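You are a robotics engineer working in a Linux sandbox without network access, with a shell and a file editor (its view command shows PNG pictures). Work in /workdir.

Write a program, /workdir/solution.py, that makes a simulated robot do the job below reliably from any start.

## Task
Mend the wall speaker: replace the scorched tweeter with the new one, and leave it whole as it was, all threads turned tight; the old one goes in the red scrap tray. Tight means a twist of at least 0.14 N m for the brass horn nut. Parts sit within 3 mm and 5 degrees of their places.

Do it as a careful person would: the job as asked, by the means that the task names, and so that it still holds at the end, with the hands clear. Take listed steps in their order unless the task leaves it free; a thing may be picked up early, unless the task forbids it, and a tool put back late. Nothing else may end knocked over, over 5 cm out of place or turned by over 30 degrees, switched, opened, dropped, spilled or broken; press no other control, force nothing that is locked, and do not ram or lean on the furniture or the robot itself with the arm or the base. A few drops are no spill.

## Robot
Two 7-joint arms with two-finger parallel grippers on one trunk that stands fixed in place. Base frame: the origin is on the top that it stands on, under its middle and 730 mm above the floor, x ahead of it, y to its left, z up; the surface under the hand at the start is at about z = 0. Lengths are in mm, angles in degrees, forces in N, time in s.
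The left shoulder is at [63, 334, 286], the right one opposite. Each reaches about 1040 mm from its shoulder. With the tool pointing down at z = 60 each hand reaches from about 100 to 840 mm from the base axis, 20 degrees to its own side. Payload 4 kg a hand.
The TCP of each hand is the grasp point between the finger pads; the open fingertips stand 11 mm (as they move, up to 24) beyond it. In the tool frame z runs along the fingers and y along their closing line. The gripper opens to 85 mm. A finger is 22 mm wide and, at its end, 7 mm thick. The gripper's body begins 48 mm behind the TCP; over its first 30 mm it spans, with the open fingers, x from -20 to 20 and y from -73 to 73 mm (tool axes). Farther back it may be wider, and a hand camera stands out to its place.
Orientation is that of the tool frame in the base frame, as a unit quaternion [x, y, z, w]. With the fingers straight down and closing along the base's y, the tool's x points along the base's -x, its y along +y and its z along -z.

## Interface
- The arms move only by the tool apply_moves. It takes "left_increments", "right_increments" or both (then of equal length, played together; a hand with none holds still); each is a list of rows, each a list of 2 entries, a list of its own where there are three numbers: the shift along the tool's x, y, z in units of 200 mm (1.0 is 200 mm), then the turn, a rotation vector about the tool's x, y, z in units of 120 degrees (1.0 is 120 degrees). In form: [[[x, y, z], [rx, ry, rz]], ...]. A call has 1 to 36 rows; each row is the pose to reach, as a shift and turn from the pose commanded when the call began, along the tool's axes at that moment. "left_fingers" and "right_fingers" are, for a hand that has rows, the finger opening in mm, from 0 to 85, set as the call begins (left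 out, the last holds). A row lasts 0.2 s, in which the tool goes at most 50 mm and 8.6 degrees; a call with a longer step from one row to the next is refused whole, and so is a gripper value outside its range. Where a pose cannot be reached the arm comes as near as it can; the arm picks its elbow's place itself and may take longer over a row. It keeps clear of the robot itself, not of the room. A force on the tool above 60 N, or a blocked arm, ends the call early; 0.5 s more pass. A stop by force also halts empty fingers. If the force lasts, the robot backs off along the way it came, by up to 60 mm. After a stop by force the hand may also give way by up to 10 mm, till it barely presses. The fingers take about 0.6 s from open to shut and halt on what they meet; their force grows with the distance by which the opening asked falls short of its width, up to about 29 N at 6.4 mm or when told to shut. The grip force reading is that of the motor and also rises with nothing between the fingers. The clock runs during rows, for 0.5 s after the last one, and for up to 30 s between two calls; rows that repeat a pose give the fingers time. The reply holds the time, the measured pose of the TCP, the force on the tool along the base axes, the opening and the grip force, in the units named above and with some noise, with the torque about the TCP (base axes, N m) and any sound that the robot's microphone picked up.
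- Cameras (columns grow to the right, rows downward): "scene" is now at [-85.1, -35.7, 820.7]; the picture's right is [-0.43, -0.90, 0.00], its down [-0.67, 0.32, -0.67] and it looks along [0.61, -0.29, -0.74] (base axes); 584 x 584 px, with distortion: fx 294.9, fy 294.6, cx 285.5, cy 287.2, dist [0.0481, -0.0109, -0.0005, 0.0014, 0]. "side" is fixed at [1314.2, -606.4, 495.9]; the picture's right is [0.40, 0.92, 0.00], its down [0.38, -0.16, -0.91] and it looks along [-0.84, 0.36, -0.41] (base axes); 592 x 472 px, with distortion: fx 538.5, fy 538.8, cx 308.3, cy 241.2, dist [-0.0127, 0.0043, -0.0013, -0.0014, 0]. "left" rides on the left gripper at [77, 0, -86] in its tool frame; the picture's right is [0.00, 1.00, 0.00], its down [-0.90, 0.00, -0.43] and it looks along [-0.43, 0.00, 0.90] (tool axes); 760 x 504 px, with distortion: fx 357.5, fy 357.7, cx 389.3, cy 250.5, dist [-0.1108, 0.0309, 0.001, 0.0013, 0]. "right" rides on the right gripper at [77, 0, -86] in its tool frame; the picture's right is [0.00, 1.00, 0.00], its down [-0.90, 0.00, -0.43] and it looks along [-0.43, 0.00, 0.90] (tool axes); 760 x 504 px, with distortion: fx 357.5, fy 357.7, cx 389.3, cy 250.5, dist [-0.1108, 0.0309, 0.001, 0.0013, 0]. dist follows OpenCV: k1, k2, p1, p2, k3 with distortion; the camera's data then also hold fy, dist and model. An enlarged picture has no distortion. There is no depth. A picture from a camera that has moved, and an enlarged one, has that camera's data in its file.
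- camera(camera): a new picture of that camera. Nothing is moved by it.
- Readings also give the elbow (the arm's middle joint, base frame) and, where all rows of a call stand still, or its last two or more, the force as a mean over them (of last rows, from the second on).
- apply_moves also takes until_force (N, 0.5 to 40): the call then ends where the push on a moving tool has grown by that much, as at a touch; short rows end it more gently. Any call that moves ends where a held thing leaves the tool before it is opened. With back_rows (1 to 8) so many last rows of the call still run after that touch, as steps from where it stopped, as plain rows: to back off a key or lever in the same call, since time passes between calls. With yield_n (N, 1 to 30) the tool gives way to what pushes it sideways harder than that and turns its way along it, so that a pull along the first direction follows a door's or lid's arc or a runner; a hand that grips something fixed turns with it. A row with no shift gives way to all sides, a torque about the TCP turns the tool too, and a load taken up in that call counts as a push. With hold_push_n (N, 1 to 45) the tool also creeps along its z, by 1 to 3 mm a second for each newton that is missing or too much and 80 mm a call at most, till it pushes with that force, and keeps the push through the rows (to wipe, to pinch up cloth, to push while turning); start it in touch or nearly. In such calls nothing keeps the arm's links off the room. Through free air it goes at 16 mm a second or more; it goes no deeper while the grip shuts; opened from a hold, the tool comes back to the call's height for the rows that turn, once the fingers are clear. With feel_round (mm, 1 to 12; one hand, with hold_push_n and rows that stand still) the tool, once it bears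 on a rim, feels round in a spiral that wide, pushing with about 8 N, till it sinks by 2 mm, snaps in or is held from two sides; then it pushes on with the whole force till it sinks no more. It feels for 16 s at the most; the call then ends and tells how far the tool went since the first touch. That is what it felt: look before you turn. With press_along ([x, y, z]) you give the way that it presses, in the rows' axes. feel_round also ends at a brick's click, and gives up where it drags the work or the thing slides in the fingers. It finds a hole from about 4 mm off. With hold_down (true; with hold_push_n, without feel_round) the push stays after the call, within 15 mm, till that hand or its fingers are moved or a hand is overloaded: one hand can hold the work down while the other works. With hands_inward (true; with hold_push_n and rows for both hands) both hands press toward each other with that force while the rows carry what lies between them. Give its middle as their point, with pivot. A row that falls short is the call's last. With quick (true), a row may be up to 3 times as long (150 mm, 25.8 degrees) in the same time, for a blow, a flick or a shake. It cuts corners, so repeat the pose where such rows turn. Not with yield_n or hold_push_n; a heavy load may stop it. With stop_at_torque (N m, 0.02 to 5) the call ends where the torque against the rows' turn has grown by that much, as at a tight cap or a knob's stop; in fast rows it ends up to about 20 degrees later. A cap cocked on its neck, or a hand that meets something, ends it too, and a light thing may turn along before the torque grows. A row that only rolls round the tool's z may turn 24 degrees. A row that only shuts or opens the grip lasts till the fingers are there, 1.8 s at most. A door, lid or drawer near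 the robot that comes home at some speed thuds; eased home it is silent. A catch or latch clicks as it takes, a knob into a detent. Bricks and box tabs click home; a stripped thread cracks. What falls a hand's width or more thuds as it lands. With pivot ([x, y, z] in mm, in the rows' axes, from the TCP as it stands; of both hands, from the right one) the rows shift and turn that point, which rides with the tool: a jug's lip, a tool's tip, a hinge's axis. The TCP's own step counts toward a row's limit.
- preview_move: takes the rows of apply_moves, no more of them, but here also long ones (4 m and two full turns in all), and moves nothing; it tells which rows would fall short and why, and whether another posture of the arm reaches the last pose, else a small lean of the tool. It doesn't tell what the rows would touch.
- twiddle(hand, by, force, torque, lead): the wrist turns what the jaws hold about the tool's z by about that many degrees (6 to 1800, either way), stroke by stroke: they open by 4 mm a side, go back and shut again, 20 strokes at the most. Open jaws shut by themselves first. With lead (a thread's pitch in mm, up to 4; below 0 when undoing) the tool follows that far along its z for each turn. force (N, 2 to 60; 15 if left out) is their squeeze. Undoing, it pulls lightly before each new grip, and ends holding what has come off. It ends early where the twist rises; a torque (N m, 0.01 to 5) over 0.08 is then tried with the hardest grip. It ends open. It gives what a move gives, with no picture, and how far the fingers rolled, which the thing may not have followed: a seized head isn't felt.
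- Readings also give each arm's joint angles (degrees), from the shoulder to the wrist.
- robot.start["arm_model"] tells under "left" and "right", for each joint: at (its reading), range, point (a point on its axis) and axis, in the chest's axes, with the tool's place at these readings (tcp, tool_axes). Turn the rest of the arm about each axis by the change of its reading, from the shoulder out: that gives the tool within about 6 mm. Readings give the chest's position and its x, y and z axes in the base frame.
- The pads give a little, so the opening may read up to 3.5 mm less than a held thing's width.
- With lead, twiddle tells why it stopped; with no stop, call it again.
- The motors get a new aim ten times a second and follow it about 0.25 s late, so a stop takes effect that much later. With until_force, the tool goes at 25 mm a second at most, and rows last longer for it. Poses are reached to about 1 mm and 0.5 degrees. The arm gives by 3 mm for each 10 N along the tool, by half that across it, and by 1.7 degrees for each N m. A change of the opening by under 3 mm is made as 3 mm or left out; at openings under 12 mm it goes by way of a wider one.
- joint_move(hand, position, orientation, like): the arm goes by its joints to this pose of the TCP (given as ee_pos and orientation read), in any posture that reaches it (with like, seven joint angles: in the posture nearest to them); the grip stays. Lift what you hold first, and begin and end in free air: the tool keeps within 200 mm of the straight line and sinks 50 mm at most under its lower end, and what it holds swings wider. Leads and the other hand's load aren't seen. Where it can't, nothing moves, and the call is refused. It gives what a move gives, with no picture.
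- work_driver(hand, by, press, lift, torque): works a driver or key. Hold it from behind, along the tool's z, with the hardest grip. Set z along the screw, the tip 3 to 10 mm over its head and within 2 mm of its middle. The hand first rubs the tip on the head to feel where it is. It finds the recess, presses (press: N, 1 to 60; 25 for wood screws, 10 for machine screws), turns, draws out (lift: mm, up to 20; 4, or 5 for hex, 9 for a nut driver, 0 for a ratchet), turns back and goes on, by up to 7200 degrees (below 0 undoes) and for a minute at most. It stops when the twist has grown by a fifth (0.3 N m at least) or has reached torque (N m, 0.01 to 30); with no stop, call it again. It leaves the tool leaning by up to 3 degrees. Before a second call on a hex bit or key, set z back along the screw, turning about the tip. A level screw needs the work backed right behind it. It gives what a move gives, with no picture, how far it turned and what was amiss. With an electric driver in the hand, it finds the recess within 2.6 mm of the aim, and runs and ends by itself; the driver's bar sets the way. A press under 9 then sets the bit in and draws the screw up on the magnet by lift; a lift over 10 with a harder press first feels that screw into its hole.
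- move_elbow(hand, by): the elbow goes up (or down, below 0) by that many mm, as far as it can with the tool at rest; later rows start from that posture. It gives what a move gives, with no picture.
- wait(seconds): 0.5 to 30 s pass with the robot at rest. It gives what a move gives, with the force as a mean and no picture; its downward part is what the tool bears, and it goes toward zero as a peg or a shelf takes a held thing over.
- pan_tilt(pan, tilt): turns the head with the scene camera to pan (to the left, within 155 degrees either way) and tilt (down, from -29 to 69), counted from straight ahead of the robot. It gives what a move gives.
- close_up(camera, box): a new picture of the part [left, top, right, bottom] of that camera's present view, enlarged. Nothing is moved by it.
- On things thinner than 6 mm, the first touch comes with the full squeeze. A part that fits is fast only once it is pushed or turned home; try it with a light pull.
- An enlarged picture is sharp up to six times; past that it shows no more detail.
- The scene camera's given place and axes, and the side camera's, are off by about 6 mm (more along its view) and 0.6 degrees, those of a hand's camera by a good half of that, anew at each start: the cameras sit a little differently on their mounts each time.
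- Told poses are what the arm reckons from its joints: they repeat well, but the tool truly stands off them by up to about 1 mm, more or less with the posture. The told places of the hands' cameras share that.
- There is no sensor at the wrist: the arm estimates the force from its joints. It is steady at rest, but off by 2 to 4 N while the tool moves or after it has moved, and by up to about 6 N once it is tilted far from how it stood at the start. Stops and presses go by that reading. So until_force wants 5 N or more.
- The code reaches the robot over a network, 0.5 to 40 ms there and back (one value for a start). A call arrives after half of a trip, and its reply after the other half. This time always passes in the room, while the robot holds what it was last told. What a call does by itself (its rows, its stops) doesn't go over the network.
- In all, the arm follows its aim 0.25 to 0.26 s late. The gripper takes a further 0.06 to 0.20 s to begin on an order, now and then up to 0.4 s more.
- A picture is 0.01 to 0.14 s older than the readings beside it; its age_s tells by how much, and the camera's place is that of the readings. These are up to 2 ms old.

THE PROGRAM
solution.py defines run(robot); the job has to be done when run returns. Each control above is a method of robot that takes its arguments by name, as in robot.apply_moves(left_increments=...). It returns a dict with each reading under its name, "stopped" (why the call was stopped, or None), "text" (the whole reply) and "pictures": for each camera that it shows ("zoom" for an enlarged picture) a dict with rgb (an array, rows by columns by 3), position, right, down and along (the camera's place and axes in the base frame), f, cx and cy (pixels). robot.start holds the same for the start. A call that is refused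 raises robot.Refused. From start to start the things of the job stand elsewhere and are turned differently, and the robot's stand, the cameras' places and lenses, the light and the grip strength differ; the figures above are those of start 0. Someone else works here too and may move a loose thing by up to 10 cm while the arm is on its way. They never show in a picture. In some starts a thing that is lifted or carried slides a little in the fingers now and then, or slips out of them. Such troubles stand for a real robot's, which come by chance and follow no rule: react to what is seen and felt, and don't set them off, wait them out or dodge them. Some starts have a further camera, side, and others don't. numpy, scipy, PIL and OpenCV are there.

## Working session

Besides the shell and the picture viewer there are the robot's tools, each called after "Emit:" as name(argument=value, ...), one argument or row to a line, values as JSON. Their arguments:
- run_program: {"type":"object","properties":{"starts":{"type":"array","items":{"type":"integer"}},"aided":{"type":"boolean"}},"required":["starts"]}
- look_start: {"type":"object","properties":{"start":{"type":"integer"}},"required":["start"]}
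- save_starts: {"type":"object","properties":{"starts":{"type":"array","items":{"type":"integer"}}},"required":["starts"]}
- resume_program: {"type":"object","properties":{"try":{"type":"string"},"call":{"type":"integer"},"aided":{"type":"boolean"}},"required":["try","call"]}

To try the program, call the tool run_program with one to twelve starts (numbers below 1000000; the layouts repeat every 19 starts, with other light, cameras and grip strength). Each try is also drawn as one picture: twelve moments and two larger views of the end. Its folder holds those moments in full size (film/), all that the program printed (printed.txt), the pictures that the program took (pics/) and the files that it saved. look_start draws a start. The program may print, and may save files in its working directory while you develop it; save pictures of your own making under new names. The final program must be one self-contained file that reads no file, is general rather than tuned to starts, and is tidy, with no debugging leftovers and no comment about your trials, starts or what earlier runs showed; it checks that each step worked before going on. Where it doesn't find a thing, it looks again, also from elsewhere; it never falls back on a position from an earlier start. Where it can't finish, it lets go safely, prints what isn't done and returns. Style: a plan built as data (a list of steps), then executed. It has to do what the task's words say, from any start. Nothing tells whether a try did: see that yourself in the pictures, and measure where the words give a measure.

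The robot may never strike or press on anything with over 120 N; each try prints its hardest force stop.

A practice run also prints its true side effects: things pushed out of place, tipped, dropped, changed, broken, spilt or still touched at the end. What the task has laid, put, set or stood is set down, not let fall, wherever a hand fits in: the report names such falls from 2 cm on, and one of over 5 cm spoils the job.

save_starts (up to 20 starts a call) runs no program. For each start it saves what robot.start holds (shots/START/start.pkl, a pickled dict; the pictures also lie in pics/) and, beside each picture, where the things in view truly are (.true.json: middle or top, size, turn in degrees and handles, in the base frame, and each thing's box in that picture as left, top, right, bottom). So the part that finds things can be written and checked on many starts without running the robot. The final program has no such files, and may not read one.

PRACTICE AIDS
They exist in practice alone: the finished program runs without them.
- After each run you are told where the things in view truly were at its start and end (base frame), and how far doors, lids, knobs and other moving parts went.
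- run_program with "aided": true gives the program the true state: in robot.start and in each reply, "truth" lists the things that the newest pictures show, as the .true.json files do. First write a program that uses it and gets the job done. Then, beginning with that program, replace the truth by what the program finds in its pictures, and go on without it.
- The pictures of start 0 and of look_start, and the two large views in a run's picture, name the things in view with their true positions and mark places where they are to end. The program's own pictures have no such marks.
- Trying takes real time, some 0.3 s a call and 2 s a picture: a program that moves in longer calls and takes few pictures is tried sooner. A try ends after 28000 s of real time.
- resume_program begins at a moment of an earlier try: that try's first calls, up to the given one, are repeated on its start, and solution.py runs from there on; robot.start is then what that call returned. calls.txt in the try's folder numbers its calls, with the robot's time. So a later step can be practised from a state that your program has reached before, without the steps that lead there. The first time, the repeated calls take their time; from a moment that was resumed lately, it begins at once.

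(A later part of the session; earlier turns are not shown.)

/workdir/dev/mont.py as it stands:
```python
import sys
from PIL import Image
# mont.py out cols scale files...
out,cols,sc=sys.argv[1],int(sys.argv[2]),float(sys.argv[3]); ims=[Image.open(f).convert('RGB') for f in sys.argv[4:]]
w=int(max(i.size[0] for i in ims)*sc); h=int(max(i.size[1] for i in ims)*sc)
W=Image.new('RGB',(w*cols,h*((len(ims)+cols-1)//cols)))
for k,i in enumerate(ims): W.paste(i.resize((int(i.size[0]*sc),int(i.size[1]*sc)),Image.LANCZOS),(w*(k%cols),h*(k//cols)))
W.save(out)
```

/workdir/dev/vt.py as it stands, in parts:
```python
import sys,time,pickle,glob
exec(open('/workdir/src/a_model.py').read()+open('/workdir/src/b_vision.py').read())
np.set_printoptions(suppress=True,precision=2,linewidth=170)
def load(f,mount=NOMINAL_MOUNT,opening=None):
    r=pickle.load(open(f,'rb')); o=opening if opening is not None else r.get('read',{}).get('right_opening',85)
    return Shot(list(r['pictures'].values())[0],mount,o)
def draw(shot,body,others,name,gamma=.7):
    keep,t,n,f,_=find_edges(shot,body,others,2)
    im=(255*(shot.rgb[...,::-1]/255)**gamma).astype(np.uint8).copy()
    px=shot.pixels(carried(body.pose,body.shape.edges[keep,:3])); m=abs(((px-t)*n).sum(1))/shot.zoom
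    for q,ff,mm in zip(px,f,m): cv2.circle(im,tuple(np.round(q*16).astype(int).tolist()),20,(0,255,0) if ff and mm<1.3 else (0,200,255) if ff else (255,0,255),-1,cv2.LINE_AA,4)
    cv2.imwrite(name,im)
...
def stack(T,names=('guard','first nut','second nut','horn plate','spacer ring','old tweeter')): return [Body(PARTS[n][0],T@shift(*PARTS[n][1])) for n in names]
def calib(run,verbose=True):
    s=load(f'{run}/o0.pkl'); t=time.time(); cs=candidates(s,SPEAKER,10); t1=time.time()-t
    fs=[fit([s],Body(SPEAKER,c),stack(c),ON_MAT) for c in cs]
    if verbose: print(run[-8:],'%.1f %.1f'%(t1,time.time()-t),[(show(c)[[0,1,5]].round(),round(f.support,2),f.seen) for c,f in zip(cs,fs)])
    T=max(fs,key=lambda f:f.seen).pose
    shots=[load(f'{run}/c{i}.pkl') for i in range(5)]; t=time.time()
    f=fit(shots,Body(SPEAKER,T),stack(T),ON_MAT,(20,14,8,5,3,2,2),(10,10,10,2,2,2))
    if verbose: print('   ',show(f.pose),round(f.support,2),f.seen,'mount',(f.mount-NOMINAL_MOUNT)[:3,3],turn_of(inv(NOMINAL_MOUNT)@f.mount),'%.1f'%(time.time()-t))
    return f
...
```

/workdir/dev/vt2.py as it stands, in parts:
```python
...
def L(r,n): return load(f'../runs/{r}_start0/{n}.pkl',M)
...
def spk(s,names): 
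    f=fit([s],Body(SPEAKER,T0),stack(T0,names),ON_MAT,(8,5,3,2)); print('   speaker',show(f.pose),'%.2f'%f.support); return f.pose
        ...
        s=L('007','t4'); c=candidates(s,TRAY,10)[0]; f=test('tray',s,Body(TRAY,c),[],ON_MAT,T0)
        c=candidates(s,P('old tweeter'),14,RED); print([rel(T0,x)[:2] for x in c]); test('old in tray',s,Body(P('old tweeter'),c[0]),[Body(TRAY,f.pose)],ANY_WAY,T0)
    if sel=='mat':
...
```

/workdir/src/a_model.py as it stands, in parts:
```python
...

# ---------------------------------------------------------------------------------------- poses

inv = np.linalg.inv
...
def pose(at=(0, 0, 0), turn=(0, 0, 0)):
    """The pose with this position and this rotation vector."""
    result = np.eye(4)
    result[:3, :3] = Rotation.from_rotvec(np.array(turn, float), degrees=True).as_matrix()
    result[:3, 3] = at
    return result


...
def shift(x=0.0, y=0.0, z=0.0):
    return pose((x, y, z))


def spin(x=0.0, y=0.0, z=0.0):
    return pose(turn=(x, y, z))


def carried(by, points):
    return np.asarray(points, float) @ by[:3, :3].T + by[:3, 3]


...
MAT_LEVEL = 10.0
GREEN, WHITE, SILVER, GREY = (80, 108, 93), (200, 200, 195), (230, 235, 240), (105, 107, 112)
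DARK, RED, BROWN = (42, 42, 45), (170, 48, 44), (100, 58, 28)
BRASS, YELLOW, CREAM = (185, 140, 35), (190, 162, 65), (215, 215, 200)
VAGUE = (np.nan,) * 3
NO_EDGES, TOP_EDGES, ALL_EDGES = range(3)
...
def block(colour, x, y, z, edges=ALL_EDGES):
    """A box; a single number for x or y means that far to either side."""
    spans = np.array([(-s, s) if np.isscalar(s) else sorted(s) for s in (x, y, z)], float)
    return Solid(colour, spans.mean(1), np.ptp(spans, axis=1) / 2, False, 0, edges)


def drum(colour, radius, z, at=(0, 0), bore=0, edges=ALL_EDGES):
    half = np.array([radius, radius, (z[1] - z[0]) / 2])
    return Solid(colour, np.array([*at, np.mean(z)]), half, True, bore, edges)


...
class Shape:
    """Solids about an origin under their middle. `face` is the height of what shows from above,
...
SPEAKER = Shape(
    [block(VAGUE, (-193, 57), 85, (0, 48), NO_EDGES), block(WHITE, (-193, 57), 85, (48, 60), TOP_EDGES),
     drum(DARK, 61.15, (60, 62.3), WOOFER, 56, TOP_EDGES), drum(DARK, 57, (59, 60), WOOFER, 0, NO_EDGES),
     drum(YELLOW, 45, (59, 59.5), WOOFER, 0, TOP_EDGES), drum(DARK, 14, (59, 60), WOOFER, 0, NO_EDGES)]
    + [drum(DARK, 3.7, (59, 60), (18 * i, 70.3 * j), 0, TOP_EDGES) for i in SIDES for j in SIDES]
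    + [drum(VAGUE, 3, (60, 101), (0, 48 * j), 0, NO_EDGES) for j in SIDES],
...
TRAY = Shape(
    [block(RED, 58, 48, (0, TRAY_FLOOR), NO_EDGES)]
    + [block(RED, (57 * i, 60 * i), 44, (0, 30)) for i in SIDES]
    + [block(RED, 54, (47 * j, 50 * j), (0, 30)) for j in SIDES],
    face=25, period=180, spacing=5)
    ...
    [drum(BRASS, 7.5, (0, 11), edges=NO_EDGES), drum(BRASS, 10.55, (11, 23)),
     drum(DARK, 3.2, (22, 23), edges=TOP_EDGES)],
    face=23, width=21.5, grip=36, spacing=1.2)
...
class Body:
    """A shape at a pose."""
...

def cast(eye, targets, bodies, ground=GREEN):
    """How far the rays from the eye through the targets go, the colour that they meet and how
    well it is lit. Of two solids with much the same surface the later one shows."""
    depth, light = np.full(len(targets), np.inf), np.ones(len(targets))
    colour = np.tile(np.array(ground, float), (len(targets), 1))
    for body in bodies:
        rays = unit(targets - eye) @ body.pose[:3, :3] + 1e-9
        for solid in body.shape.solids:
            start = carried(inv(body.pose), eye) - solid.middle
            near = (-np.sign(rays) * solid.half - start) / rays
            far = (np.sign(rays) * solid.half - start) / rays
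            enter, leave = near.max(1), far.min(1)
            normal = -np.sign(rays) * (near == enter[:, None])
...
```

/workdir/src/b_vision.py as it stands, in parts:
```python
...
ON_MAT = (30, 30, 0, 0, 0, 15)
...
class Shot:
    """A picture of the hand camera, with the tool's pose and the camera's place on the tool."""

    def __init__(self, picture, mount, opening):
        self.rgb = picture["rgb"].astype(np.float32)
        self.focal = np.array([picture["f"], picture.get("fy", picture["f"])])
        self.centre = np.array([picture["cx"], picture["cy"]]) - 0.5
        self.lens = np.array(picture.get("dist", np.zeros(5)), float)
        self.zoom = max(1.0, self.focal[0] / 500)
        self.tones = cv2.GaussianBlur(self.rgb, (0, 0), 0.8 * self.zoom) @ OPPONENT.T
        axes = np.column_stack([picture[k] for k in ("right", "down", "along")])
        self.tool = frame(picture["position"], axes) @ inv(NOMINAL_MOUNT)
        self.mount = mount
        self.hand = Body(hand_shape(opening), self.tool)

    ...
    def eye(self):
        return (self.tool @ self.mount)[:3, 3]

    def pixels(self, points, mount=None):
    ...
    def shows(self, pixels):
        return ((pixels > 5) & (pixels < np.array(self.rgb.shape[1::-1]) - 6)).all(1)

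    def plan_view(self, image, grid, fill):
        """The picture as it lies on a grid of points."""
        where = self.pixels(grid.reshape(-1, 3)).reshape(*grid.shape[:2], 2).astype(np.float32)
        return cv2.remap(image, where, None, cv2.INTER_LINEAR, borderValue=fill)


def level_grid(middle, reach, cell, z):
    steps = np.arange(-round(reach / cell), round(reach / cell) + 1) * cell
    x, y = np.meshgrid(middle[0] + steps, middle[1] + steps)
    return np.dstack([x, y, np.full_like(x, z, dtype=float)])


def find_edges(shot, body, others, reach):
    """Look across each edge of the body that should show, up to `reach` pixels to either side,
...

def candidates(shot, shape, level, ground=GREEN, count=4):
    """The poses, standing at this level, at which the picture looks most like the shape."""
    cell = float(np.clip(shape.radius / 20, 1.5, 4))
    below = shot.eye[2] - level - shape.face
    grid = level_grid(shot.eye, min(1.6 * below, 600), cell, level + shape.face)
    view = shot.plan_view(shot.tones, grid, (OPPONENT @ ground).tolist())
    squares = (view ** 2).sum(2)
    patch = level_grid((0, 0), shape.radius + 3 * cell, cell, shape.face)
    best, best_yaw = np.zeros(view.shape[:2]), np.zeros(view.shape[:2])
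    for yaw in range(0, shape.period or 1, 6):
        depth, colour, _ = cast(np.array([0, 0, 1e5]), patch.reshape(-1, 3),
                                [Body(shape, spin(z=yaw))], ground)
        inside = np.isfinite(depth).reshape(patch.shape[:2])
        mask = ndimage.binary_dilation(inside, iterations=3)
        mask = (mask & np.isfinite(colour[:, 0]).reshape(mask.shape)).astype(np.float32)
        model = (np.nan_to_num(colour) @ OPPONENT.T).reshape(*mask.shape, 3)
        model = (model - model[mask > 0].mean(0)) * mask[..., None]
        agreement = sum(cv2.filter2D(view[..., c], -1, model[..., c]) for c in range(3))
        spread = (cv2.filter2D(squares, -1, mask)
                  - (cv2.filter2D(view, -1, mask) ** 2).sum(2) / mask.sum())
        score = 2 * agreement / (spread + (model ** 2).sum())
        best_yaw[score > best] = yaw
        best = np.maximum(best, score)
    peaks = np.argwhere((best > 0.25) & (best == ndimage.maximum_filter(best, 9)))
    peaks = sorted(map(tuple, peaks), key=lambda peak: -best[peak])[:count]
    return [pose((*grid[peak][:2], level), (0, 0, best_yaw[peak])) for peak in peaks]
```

View /tmp/m.png

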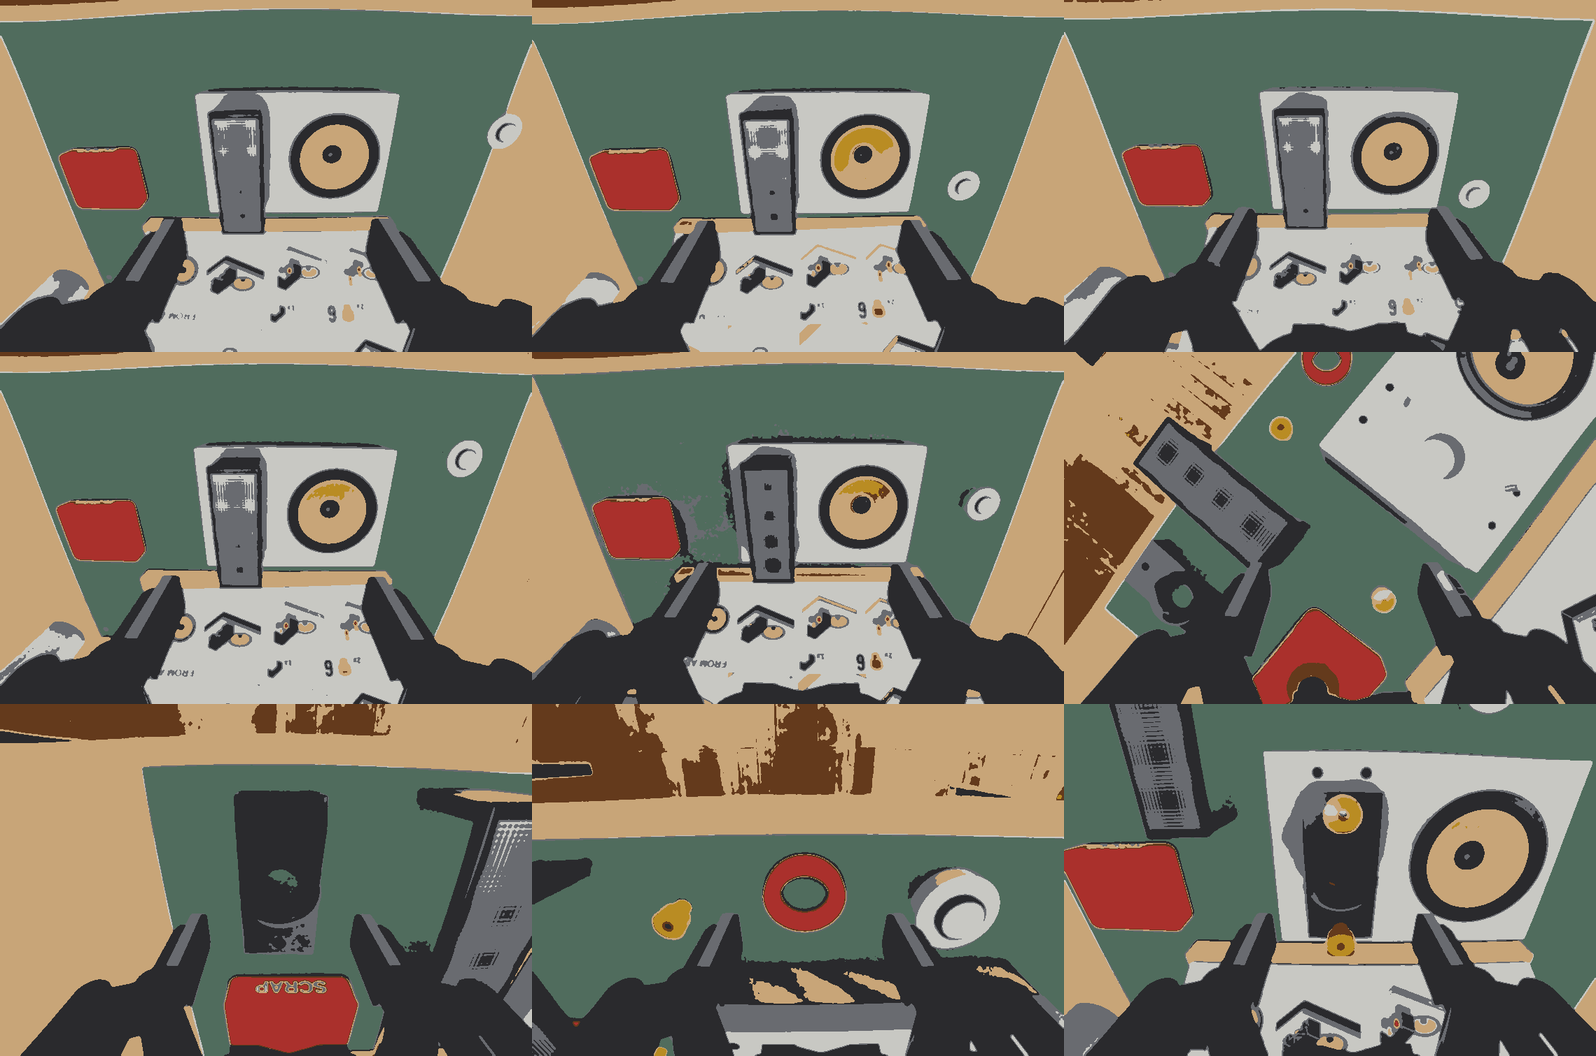

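```bash
cd /workdir/src; python - <<'E'
a=open('a_model.py').read()
a=a.replace('''GREEN, WHITE, SILVER, GREY = (80, 108, 93), (200, 200, 195), (230, 235, 240), (105, 107, 112)
DARK, RED, BROWN = (42, 42, 45), (170, 48, 44), (100, 58, 28)
BRASS, YELLOW, CREAM = (185, 140, 35), (190, 162, 65), (215, 215, 200)
''','''GREEN, WHITE, SILVER, GREY = (82, 104, 95), (200, 200, 200), (230, 235, 245), (100, 102, 108)
DARK, RED, BROWN, WOOD = (46, 46, 50), (170, 48, 46), (100, 58, 30), (195, 162, 120)
BRASS, YELLOW, CREAM = (180, 140, 42), (188, 162, 74), (215, 215, 205)
PALETTE = (GREEN, WHITE, SILVER, GREY, DARK, RED, BROWN, WOOD, BRASS, YELLOW, CREAM)
''').replace("def cast(eye, targets, bodies, ground=GREEN):","def cast(eye, targets, bodies):").replace("np.array(ground, float)","np.array(GREEN, float)")
a=a.replace("drum(DARK, 3.2, (22, 23), edges=TOP_EDGES)","drum(DARK, 3.2, (22, 23.4), edges=TOP_EDGES)")
open('a_model.py','w').write(a)
b=open('b_vision.py').read()
b=b.replace('''    def __init__(self, picture, mount, opening):
        self.rgb = picture["rgb"].astype(np.float32)
''','''    def __init__(self, picture, mount, balance, opening):
        self.rgb = (picture["rgb"] * balance).astype(np.float32)
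''')
b=b.replace('''    def plan_view(self, image, grid, fill):
        """The picture as it lies on a grid of points."""
        where = self.pixels(grid.reshape(-1, 3)).reshape(*grid.shape[:2], 2).astype(np.float32)
        return cv2.remap(image, where, None, cv2.INTER_LINEAR, borderValue=fill)
''','''    def likeness(self, colours, grid):
        """For each colour, how well it fits what is seen at a grid of points: 1 where no colour
        of the palette fits better."""
        where = self.pixels(grid.reshape(-1, 3)).reshape(*grid.shape[:2], 2).astype(np.float32)
        seen = hue(cv2.remap(cv2.GaussianBlur(self.rgb, (0, 0), 1), where, None, cv2.INTER_LINEAR))
        shown = self.shows(where.reshape(-1, 2)).reshape(grid.shape[:2])
        misfit = {colour: ((seen - hue(colour)) ** 2).sum(2) for colour in PALETTE}
        least = np.min(list(misfit.values()), axis=0)
        return [shown * np.exp((least - misfit[colour]) / 0.025) for colour in colours]


def hue(rgb):
    """A colour in terms that change little with the light."""
    red, green, blue = np.moveaxis(np.log(np.asarray(rgb, np.float32) + 12), -1, 0)
    return np.stack([red - green, 0.6 * (blue - green), 0.18 * green], axis=-1)
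''')
b=b[:b.index('def candidates')]+'''def candidates(shot, shape, level, count=4):
    """The poses, standing at this level, at which the picture looks most like the shape: its
    colours inside its outline, and its rim's colour not outside."""
    cell = float(np.clip(shape.radius / 20, 1.5, 4))
    below = shot.eye[2] - level - shape.face
    grid = level_grid(shot.eye, min(1.6 * below, 600), cell, level + shape.face)
    colours = list({solid.colour for solid in shape.solids} & set(PALETTE))
    views = shot.likeness(colours, grid)
    patch = level_grid((0, 0), shape.radius + 4 * cell, cell, shape.face)
    best, best_yaw = np.zeros(grid.shape[:2]), np.zeros(grid.shape[:2])
    for yaw in range(0, shape.period or 1, 6):
        depth, seen, _ = cast(np.array([0, 0, 1e5]), patch.reshape(-1, 3), [Body(shape, spin(z=yaw))])
        inside = np.isfinite(depth).reshape(patch.shape[:2])
        areas = [(seen == colour).all(1).reshape(inside.shape) for colour in colours]
        rim = inside & ~ndimage.binary_erosion(inside)
        around = ndimage.binary_dilation(inside, iterations=3) & ~inside
        score = sum(cv2.filter2D(view, -1, area / np.sum(areas) - around * area[rim].mean() / around.sum(),
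                                 borderType=cv2.BORDER_CONSTANT) for view, area in zip(views, areas))
        best_yaw[score > best] = yaw
        best = np.maximum(best, score)
    peaks = np.argwhere((best > 0.2) & (best == ndimage.maximum_filter(best, 9)))
    peaks = sorted(map(tuple, peaks), key=lambda peak: -best[peak])[:count]
    return [pose((*grid[peak][:2], level), (0, 0, best_yaw[peak])) for peak in peaks]


class Mat:
    """The mat's outline, and what stands on it besides the known bodies."""

    CELL, REACH = 4.0, 640

    def __init__(self, shots, middle, bodies):
        grid = level_grid(middle, self.REACH, self.CELL, MAT_LEVEL)
        self.points = grid.reshape(-1, 3)
        green = np.any([shot.likeness([GREEN], grid)[0] > 0.9 for shot in shots], axis=0)
        patches, _ = ndimage.label(ndimage.binary_opening(green, iterations=2))
        sizes = np.bincount(patches.ravel())[1:]
        green = np.isin(patches, 1 + np.flatnonzero(sizes > 0.2 * sizes.max(initial=0)))
        if not green.any():
            raise Trouble("no mat is in sight")
        corners = cv2.convexHull(np.argwhere(green)[:, ::-1].astype(np.int32))
        whole = cv2.fillConvexPoly(np.zeros(green.shape, np.uint8), corners, 1) > 0
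        known = np.min([body.distance(self.points) for body in bodies], axis=0) < 25
        strange = ndimage.binary_opening(whole & ~green & ~known.reshape(green.shape), iterations=3)
        self.to_border, self.to_strange = self.depth_in(whole), self.depth_in(~strange)

    def depth_in(self, area):
        return self.CELL * (ndimage.distance_transform_edt(area) - ndimage.distance_transform_edt(~area))

    def read(self, chart, points):
        cells = (points[:, :2] - self.points[0, :2]) / self.CELL
        return ndimage.map_coordinates(chart, cells.T[::-1], order=1, mode="nearest")

    def margin(self, points):
        """How far the points stay inside the mat's border."""
        return self.read(self.to_border, points).min()

    def distance(self, points):
        """From each point to the strange things, taken to rise steeply from a low foot."""
        gap = self.read(self.to_strange, points)
        return np.maximum(gap, (points[:, 2] - MAT_LEVEL - 35 + 2 * gap) / math.sqrt(5))


'''
open('b_vision.py','w').write(b)
a=open('a_model.py').read()
a=a.replace('''# ---------------------------------------------------------------------------------------- poses
''','''
class Trouble(Exception):
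    """A step went wrong, and may be tried again."""


# ---------------------------------------------------------------------------------------- poses
''')
open('a_model.py','w').write(a)
E
cd ../dev; python - <<'E'
s=open('vt.py').read()
s=s.replace("return Shot(list(r['pictures'].values())[0],mount,o)","return Shot(list(r['pictures'].values())[0],mount,np.array([.99,1,1.03]),o)").replace("stack(c),ON_MAT) for","stack(c),(30,30,15,0,0,15)) for").replace("T=max(fs,key=lambda f:f.seen).pose","T=max(fs,key=lambda f:f.seen).pose; T[2,3]=10").replace("(255*(shot.rgb[...,::-1]/255)**gamma)","(255*(shot.rgb[...,::-1].clip(0,255)/255)**gamma)")
s+='''        B=[Body(SPEAKER,T),Body(TRAY,candidates(s,TRAY,10)[0])]; t=time.time()
        m=Mat([load(f'{run}/{n}.pkl',f.mount) for n in ('o0','c0','c1','c2','c3','c4')],T[:3,3],B); print('    mat %.1f'%(time.time()-t))
        cv2.imwrite(f'/tmp/mat{st:02d}.png',np.dstack([(m.to_border>0)*120,(m.to_border>0)*120,(m.to_strange<0)*255]).astype(np.uint8))
'''
open('vt.py','w').write(s)
E
sed -i "s/,14,RED)/,14)/" vt2.py; python vt.py | sed 's/array//g'; rm -f /tmp/e??.png; python vt2.py mat | sed 's/array//g';  python mont.py /tmp/m.png 3 0.6 /tmp/e??.png;  python mont.py /tmp/m2.png 6 0.7 /tmp/mat??.png
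```

```text
3_start0 2.9 3.3 [(([ 622., -402.,  132.]), np.float64(0.97), 174), (([ 630., -658.,   66.]), np.float64(0.14), 10), (([ 778., -418.,   42.]), np.float64(0.58), 126), (([ 762., -390.,   60.]), np.float64(0.56), 118)]
    [ 614.19 -405.47   10.      0.      0.    135.2 ] 1.0 987 mount [-0.43 -4.71 -0.77] [-0.    0.22 -0.2 ] 0.6
    tray 0.4 [(([ 405. , -271.1,  134. ]), np.float64(0.63), 76)]
    tw 0.6 [(([ 800.3, -385.6,    0. ]), np.float64(0.89), 178), (([ 537.7, -435.3,    0. ]), np.float64(0.29), 2), (([  61.1, -310.4,    0. ]), np.float64(0.33), 13), (([ 634.4, -335.8,    0. ]), np.float64(0.0), 0)]
    mat 0.4
3_start2 2.6 3.0 [(([ 625., -405.,  132.]), np.float64(0.95), 178), (([ 625., -661.,   72.]), np.float64(0.14), 12), (([ 605., -425.,  144.]), np.float64(0.65), 120), (([ 781., -421.,   42.]), np.float64(0.59), 141)]
    [ 613.97 -405.69   10.      0.      0.    135.55] 0.99 983 mount [-2.9  -1.76  5.54] [ 0.13 -0.16 -0.44] 0.6
    tray 0.3 [(([ 405.7, -269.5,  136.1]), np.float64(0.55), 67)]
    tw 0.5 [(([ 533.6, -439.2,    0. ]), np.float64(0.0), 0), (([ 629.6, -338.6,    0. ]), np.float64(0.09), 2), (([ 622.1, -526.2,    0. ]), np.float64(0.0), 0), (([ 696.5, -596.2,    0. ]), 1.0, 1)]
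    mat 0.4
3_start8 2.5 2.9 [(([ 621., -402.,  132.]), np.float64(0.97), 174), (([ 625., -662.,   78.]), np.float64(0.14), 10), (([ 605., -426.,  144.]), np.float64(0.85), 181), (([ 593., -794., -102.]), np.float64(0.21), 33)]
    [ 614.15 -406.6    10.      0.      0.    135.13] 1.0 986 mount [-2.28 -1.57  4.72] [ 0.25 -0.05  0.28] 0.5
    tray 0.3 [(([ 404.2, -272. ,  134.8]), np.float64(0.37), 45)]
    tw 0.5 [(([ 539.8, -438.8,    0. ]), np.float64(1.0), 3), (([ 780.6, -657.7,    0. ]), np.float64(0.79), 176), (([ 634.7, -336.8,    0. ]), np.float64(0.0), 0), (([  34.7, -300.8,    0. ]), 0.0, 0)]
    mat 0.4
_start11 2.6 3.0 [(([ 655., -430.,  132.]), np.float64(0.95), 166), (([ 815., -606.,  -48.]), np.float64(0.84), 128), (([ 635., -658.,   84.]), np.float64(0.35), 18), (([ 679., -762.,  -48.]), np.float64(0.08), 6)]
    [ 651.03 -442.22   10.      0.      0.    135.4 ] 1.0 978 mount [-1.45 -4.2  -3.7 ] [-0.14  0.52 -0.06] 0.6
    tray 0.3 [(([ 442.4, -309.3,  135.4]), np.float64(0.57), 86)]
    tw 0.5 [(([ 573.2, -476.8,    0. ]), np.float64(0.11), 2), (([ 788.2, -689.2,    0. ]), np.float64(0.71), 161), (([ 665.7, -373.6,    0. ]), np.float64(0.42), 10), (([ 667.7, -572.8,    0. ]), np.float64(0.0), 0)]
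    mat 0.4
_start14 2.7 3.1 [(([ 623., -407.,  132.]), np.float64(0.95), 175), (([ 619., -667.,   72.]), np.float64(0.18), 18), (([ 599., -435.,  150.]), np.float64(0.6), 124), (([ 587., -799., -102.]), np.float64(0.22), 31)]
    [ 615.3  -406.99   10.      0.      0.    134.68] 1.0 993 mount [ 0.4  -0.06  5.9 ] [-0.15 -0.18  0.03] 0.6
    tray 0.3 [(([ 405.3, -271.4,  134.2]), np.float64(0.41), 50)]
    tw 0.6 [(([ 886.2, -578.5,    0. ]), np.float64(0.84), 172), (([ 540.4, -440.8,    0. ]), np.float64(1.0), 10), (([  46.1, -308.3,    0. ]), np.float64(0.47), 17), (([ 634.6, -337.9,    0. ]), np.float64(0.0), 0)]
    mat 0.5
_start29 2.6 3.0 [(([ 622., -402.,  132.]), np.float64(0.97), 175), (([ 618., -658.,   72.]), np.float64(0.09), 6), (([ 638., -786.,  -66.]), np.float64(0.17), 16), (([ 618., -790.,  -78.]), np.float64(0.18), 16)]
    [ 614.28 -406.26   10.      0.      0.    134.92] 1.0 983 mount [-1.25  1.33 -2.24] [ 0.27 -0.36  0.21] 0.6
    tray 0.3 [(([ 404.8, -271. ,  134.9]), np.float64(0.36), 44)]
    tw 0.6 [(([ 538.2, -436.4,    0. ]), np.float64(0.44), 4), (([ 390.7, -828.4,    0. ]), np.float64(0.18), 34), (([ 381.9, -408.8,    0. ]), np.float64(0.31), 63), (([ 622.6, -521.4,    0. ]), np.float64(1.0), 6)]
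    mat 0.4
   0.2 [(([ 141., -125.]), np.float64(0.49), 174), (([ 2., -9.]), np.float64(0.06), 16), (([-71.,   3.]), np.float64(0.07), 12), (([ 40., 164.]), np.float64(0.08), 11)]
0 w3 guard               [ 141.58 -124.29   -0.      0.      0.     -0.58] sup 0.49 174 / 738
   0.3 [(([ 92., 231.]), 0.0, 0), (([ 357., -100.]), 0.0, 0), (([ 141., -177.]), np.float64(0.48), 107), (([119., 195.]), np.float64(0.15), 4)]
1 w3 horn plate          [ 92.04 231.44  -0.     0.     0.    38.8 ] sup 0.00 0 / 512
   0.1 [(([  59., -134.]), np.float64(0.88), 68), (([130.,  50.]), np.float64(0.94), 74)]
2 w3 first nut           [  59.52 -135.25   -0.     -0.     -0.   -135.2 ] sup 0.88 68 / 126
   0.1 [(([ -29., -150.]), np.float64(0.99), 79), (([209.,  86.]), np.float64(0.29), 35), (([206.,  24.]), np.float64(0.12), 17), (([272.,  22.]), np.float64(0.14), 15)]
3 w3 spacer ring         [ -31.   -151.12   -0.     -0.     -0.   -135.2 ] sup 0.99 79 / 262
   0.1 [(([-169., -135.]), np.float64(0.89), 162), (([-87., -57.]), 0.0, 0), (([-43., -60.]), 0.0, 0), (([-157.,  -55.]), 0.0, 0)]
4 w0 new tweeter         [-168.76 -135.24   -0.     -0.     -0.   -135.2 ] sup 0.89 162 / 413
   0.0 [(([ -26., -149.]), np.float64(0.98), 129)]
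5 x0 spacer ring         [ -27.16 -147.07   -0.     -0.     -0.   -135.2 ] sup 0.98 129 / 262
   0.1 [(([ 254., -114.]), np.float64(0.81), 105), (([346., -18.]), np.float64(0.03), 2), (([156., -29.]), np.float64(0.29), 27), (([126., -22.]), np.float64(0.1), 9)]
6 y0 horn plate          [ 253.78 -110.57   -0.      0.      0.     -0.05] sup 0.81 105 / 512
   0.2 [(([ 128., -103.]), np.float64(0.6), 156), (([ 72., -74.]), np.float64(0.14), 29), (([ 86., -49.]), np.float64(0.2), 28), (([  80., -100.]), np.float64(0.25), 59)]
7 g4 guard               [ 129.23 -100.39   -0.      0.      0.     -0.  ] sup 0.60 156 / 738
   0.0 [(([129.,  50.]), np.float64(0.96), 66)]
8 nutpark first nut      [ 129.88   50.74   -0.     -0.     -0.   -135.2 ] sup 0.96 66 / 126
```

View /tmp/m2.png

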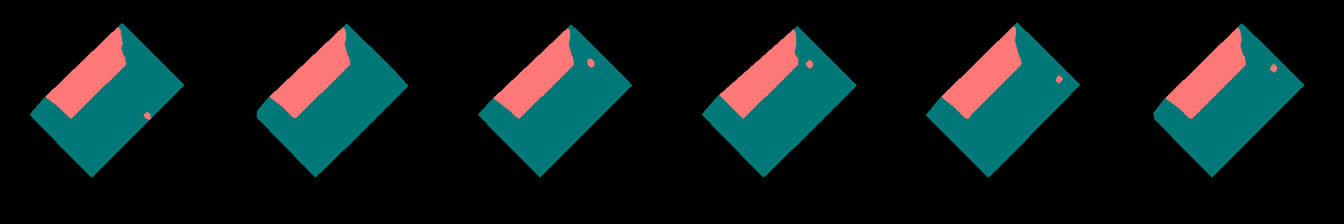

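```bash
cd /workdir/dev; cat > scan.py <<'E'
from vt2 import *
def scan(make,p,cases,steps,fr):
    def score(p):
        sh=make(p); tot=0
        for s,P,others in cases:
            f=fit([s],Body(sh,P),others,fr,(3,2)); m=find_edges(s,Body(sh,f.pose),others,2)
            r=((s.pixels(carried(f.pose,sh.edges[m.keep,:3]))-m.target)*m.normal).sum(1)/s.zoom
            tot+=(np.exp(-r*r/.7)*m.found)[m.telling].mean()
        return tot/len(cases)
    p=np.array(p,float); best=score(p); print(p,best)
    for it in range(3):
        for i in range(len(p)):
            for d in (1,-1):
                while True:
                    q=p.copy(); q[i]+=d*steps[i]/(1+it); v=score(q)
                    if v>best+1e-3: p,best=q,v
                    else: break
    print(p,best); return p
def guard(p): return Shape([block(DARK,p[0],p[1],(p[2],p[3])),block(GREY,p[4],p[5],(p[3],p[6]),TOP_EDGES)]+[block(DARK,p[7],(p[8]*j,p[9]*j),(9,p[2])) for j in SIDES],face=73,period=180)
cases=[]
for r,n in (('013','c1'),('013','c2'),('013','c3'),('013','c5'),('003','g0')):
    s=L(r,n); T=spk(s,list(PARTS)[:6]); cases.append((s,T@shift(0,0,51),[Body(SPEAKER,T)]+stack(T,list(PARTS)[1:6])))
cases+=[(L('003','g4'),T0@shift(129.2,-100.4,0),[Body(SPEAKER,T0)]),(L('009','w3'),T0@shift(141.6,-124.3,0),[Body(SPEAKER,T0)])]
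p=scan(guard,[26.7,75.7,66.3,72.7,21.5,68,73.5,25,66,75.7],cases,[.5]*10,(2,2,0,0,0,1))
for i in (1,3,5,6):
    s,P,o=cases[i]; f=fit([s],Body(guard(p),P),o,ON_MAT,(3,2)); draw(s,Body(guard(p),f.pose),o,f'/tmp/e{i:02d}.png'); print(f.support)
def tray(p): return Shape([block(RED,p[0]-2,p[1]-2,(p[2],4),NO_EDGES)]+[block(RED,((p[0]-3)*i,p[0]*i),p[1]-p[4],(p[2],p[3])) for i in SIDES]+[block(RED,p[0]-p[4],((p[1]-3)*j,p[1]*j),(p[2],p[3])) for j in SIDES],face=25,period=180,spacing=5)
cases=[(L(r,n),T0@shift(242,50,0),[]) for r,n in (('013','o0'),('013','c0'),('007','nutpark'),('003','top0'))]
p=scan(tray,[60,50,0,30,6],cases,[1,1,1,1,2],(5,5,0,0,0,2))
for i in (0,2):
    s,P,o=cases[i]; f=fit([s],Body(tray(p),P),o,ON_MAT,(3,2)); draw(s,Body(tray(p),f.pose),o,f'/tmp/e1{i}.png'); print(f.support)
E
rm /tmp/e??.png; python scan.py | grep -v speaker; python mont.py /tmp/m.png 3 0.7 /tmp/e??.png
```

```text
[26.7 75.7 66.3 72.7 21.5 68.  73.5 25.  66.  75.7] 0.5036449894970693
[27.37 75.7  66.8  72.7  21.42 68.   74.33 24.08 65.5  75.45] 0.6198911870490288
0.9447513812154696
0.7157894736842105
0.7929824561403509
0.4885057471264368
[60. 50.  0. 30.  6.] 0.3996814727493577
[59.   49.17  3.   31.    4.  ] 0.7124910063868641
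0.8198198198198198
0.7961165048543689
```

View /tmp/m.png

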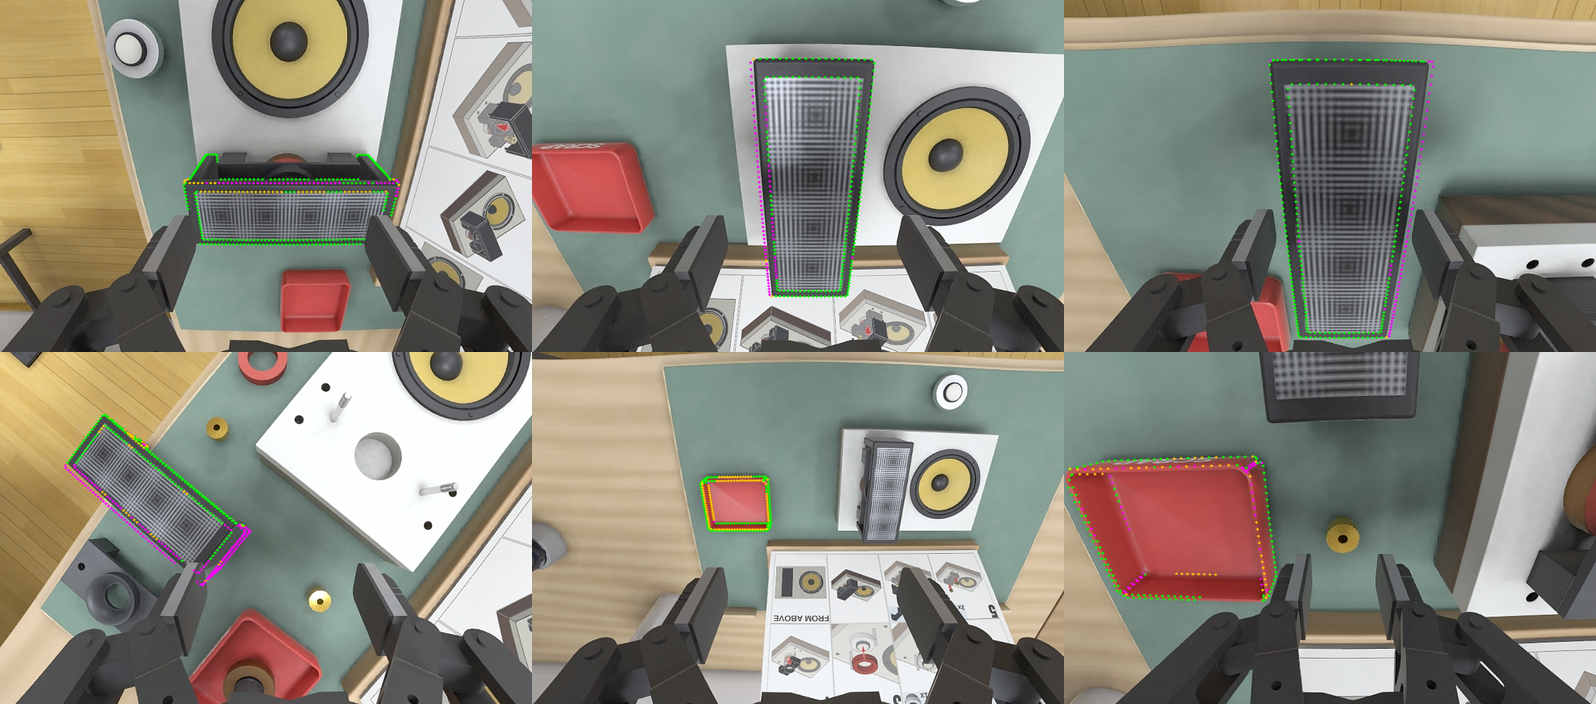

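```bash
cd /workdir/dev; python - <<'E'
s=open('scan.py').read()
s=s.replace("block(GREY,p[4],p[5],(p[3],p[6]),TOP_EDGES)]","block(GREY,21.4,p[5],(p[3],p[6]),NO_EDGES),block(GREY,16,p[5],(p[3],p[6]),TOP_EDGES)]").replace("fr,(3,2))","fr,(6,3,2))").replace("ON_MAT,(3,2))","ON_MAT,(6,3,2))")
s=s[:s.index('def tray')]
open('scan.py','w').write(s)
E
python scan.py | grep -v speaker; python - <<'E'
from PIL import Image
W=Image.new('RGB',(1400,600))
W.paste(Image.open('/tmp/e06.png').crop((80,70,400,350)).resize((686,600),Image.LANCZOS),(0,0))
W.paste(Image.open('/tmp/e01.png').crop((250,180,600,380)).resize((700,400),Image.LANCZOS),(700,0)); W.save('/tmp/z.png')
E
```

```text
[26.7 75.7 66.3 72.7 21.5 68.  73.5 25.  66.  75.7] 0.6642395683408692
[26.7  75.87 66.8  72.7  21.5  68.   74.33 24.   65.5  75.53] 0.7717849156362061
0.9076923076923077
0.99375
1.0
0.49206349206349204
```

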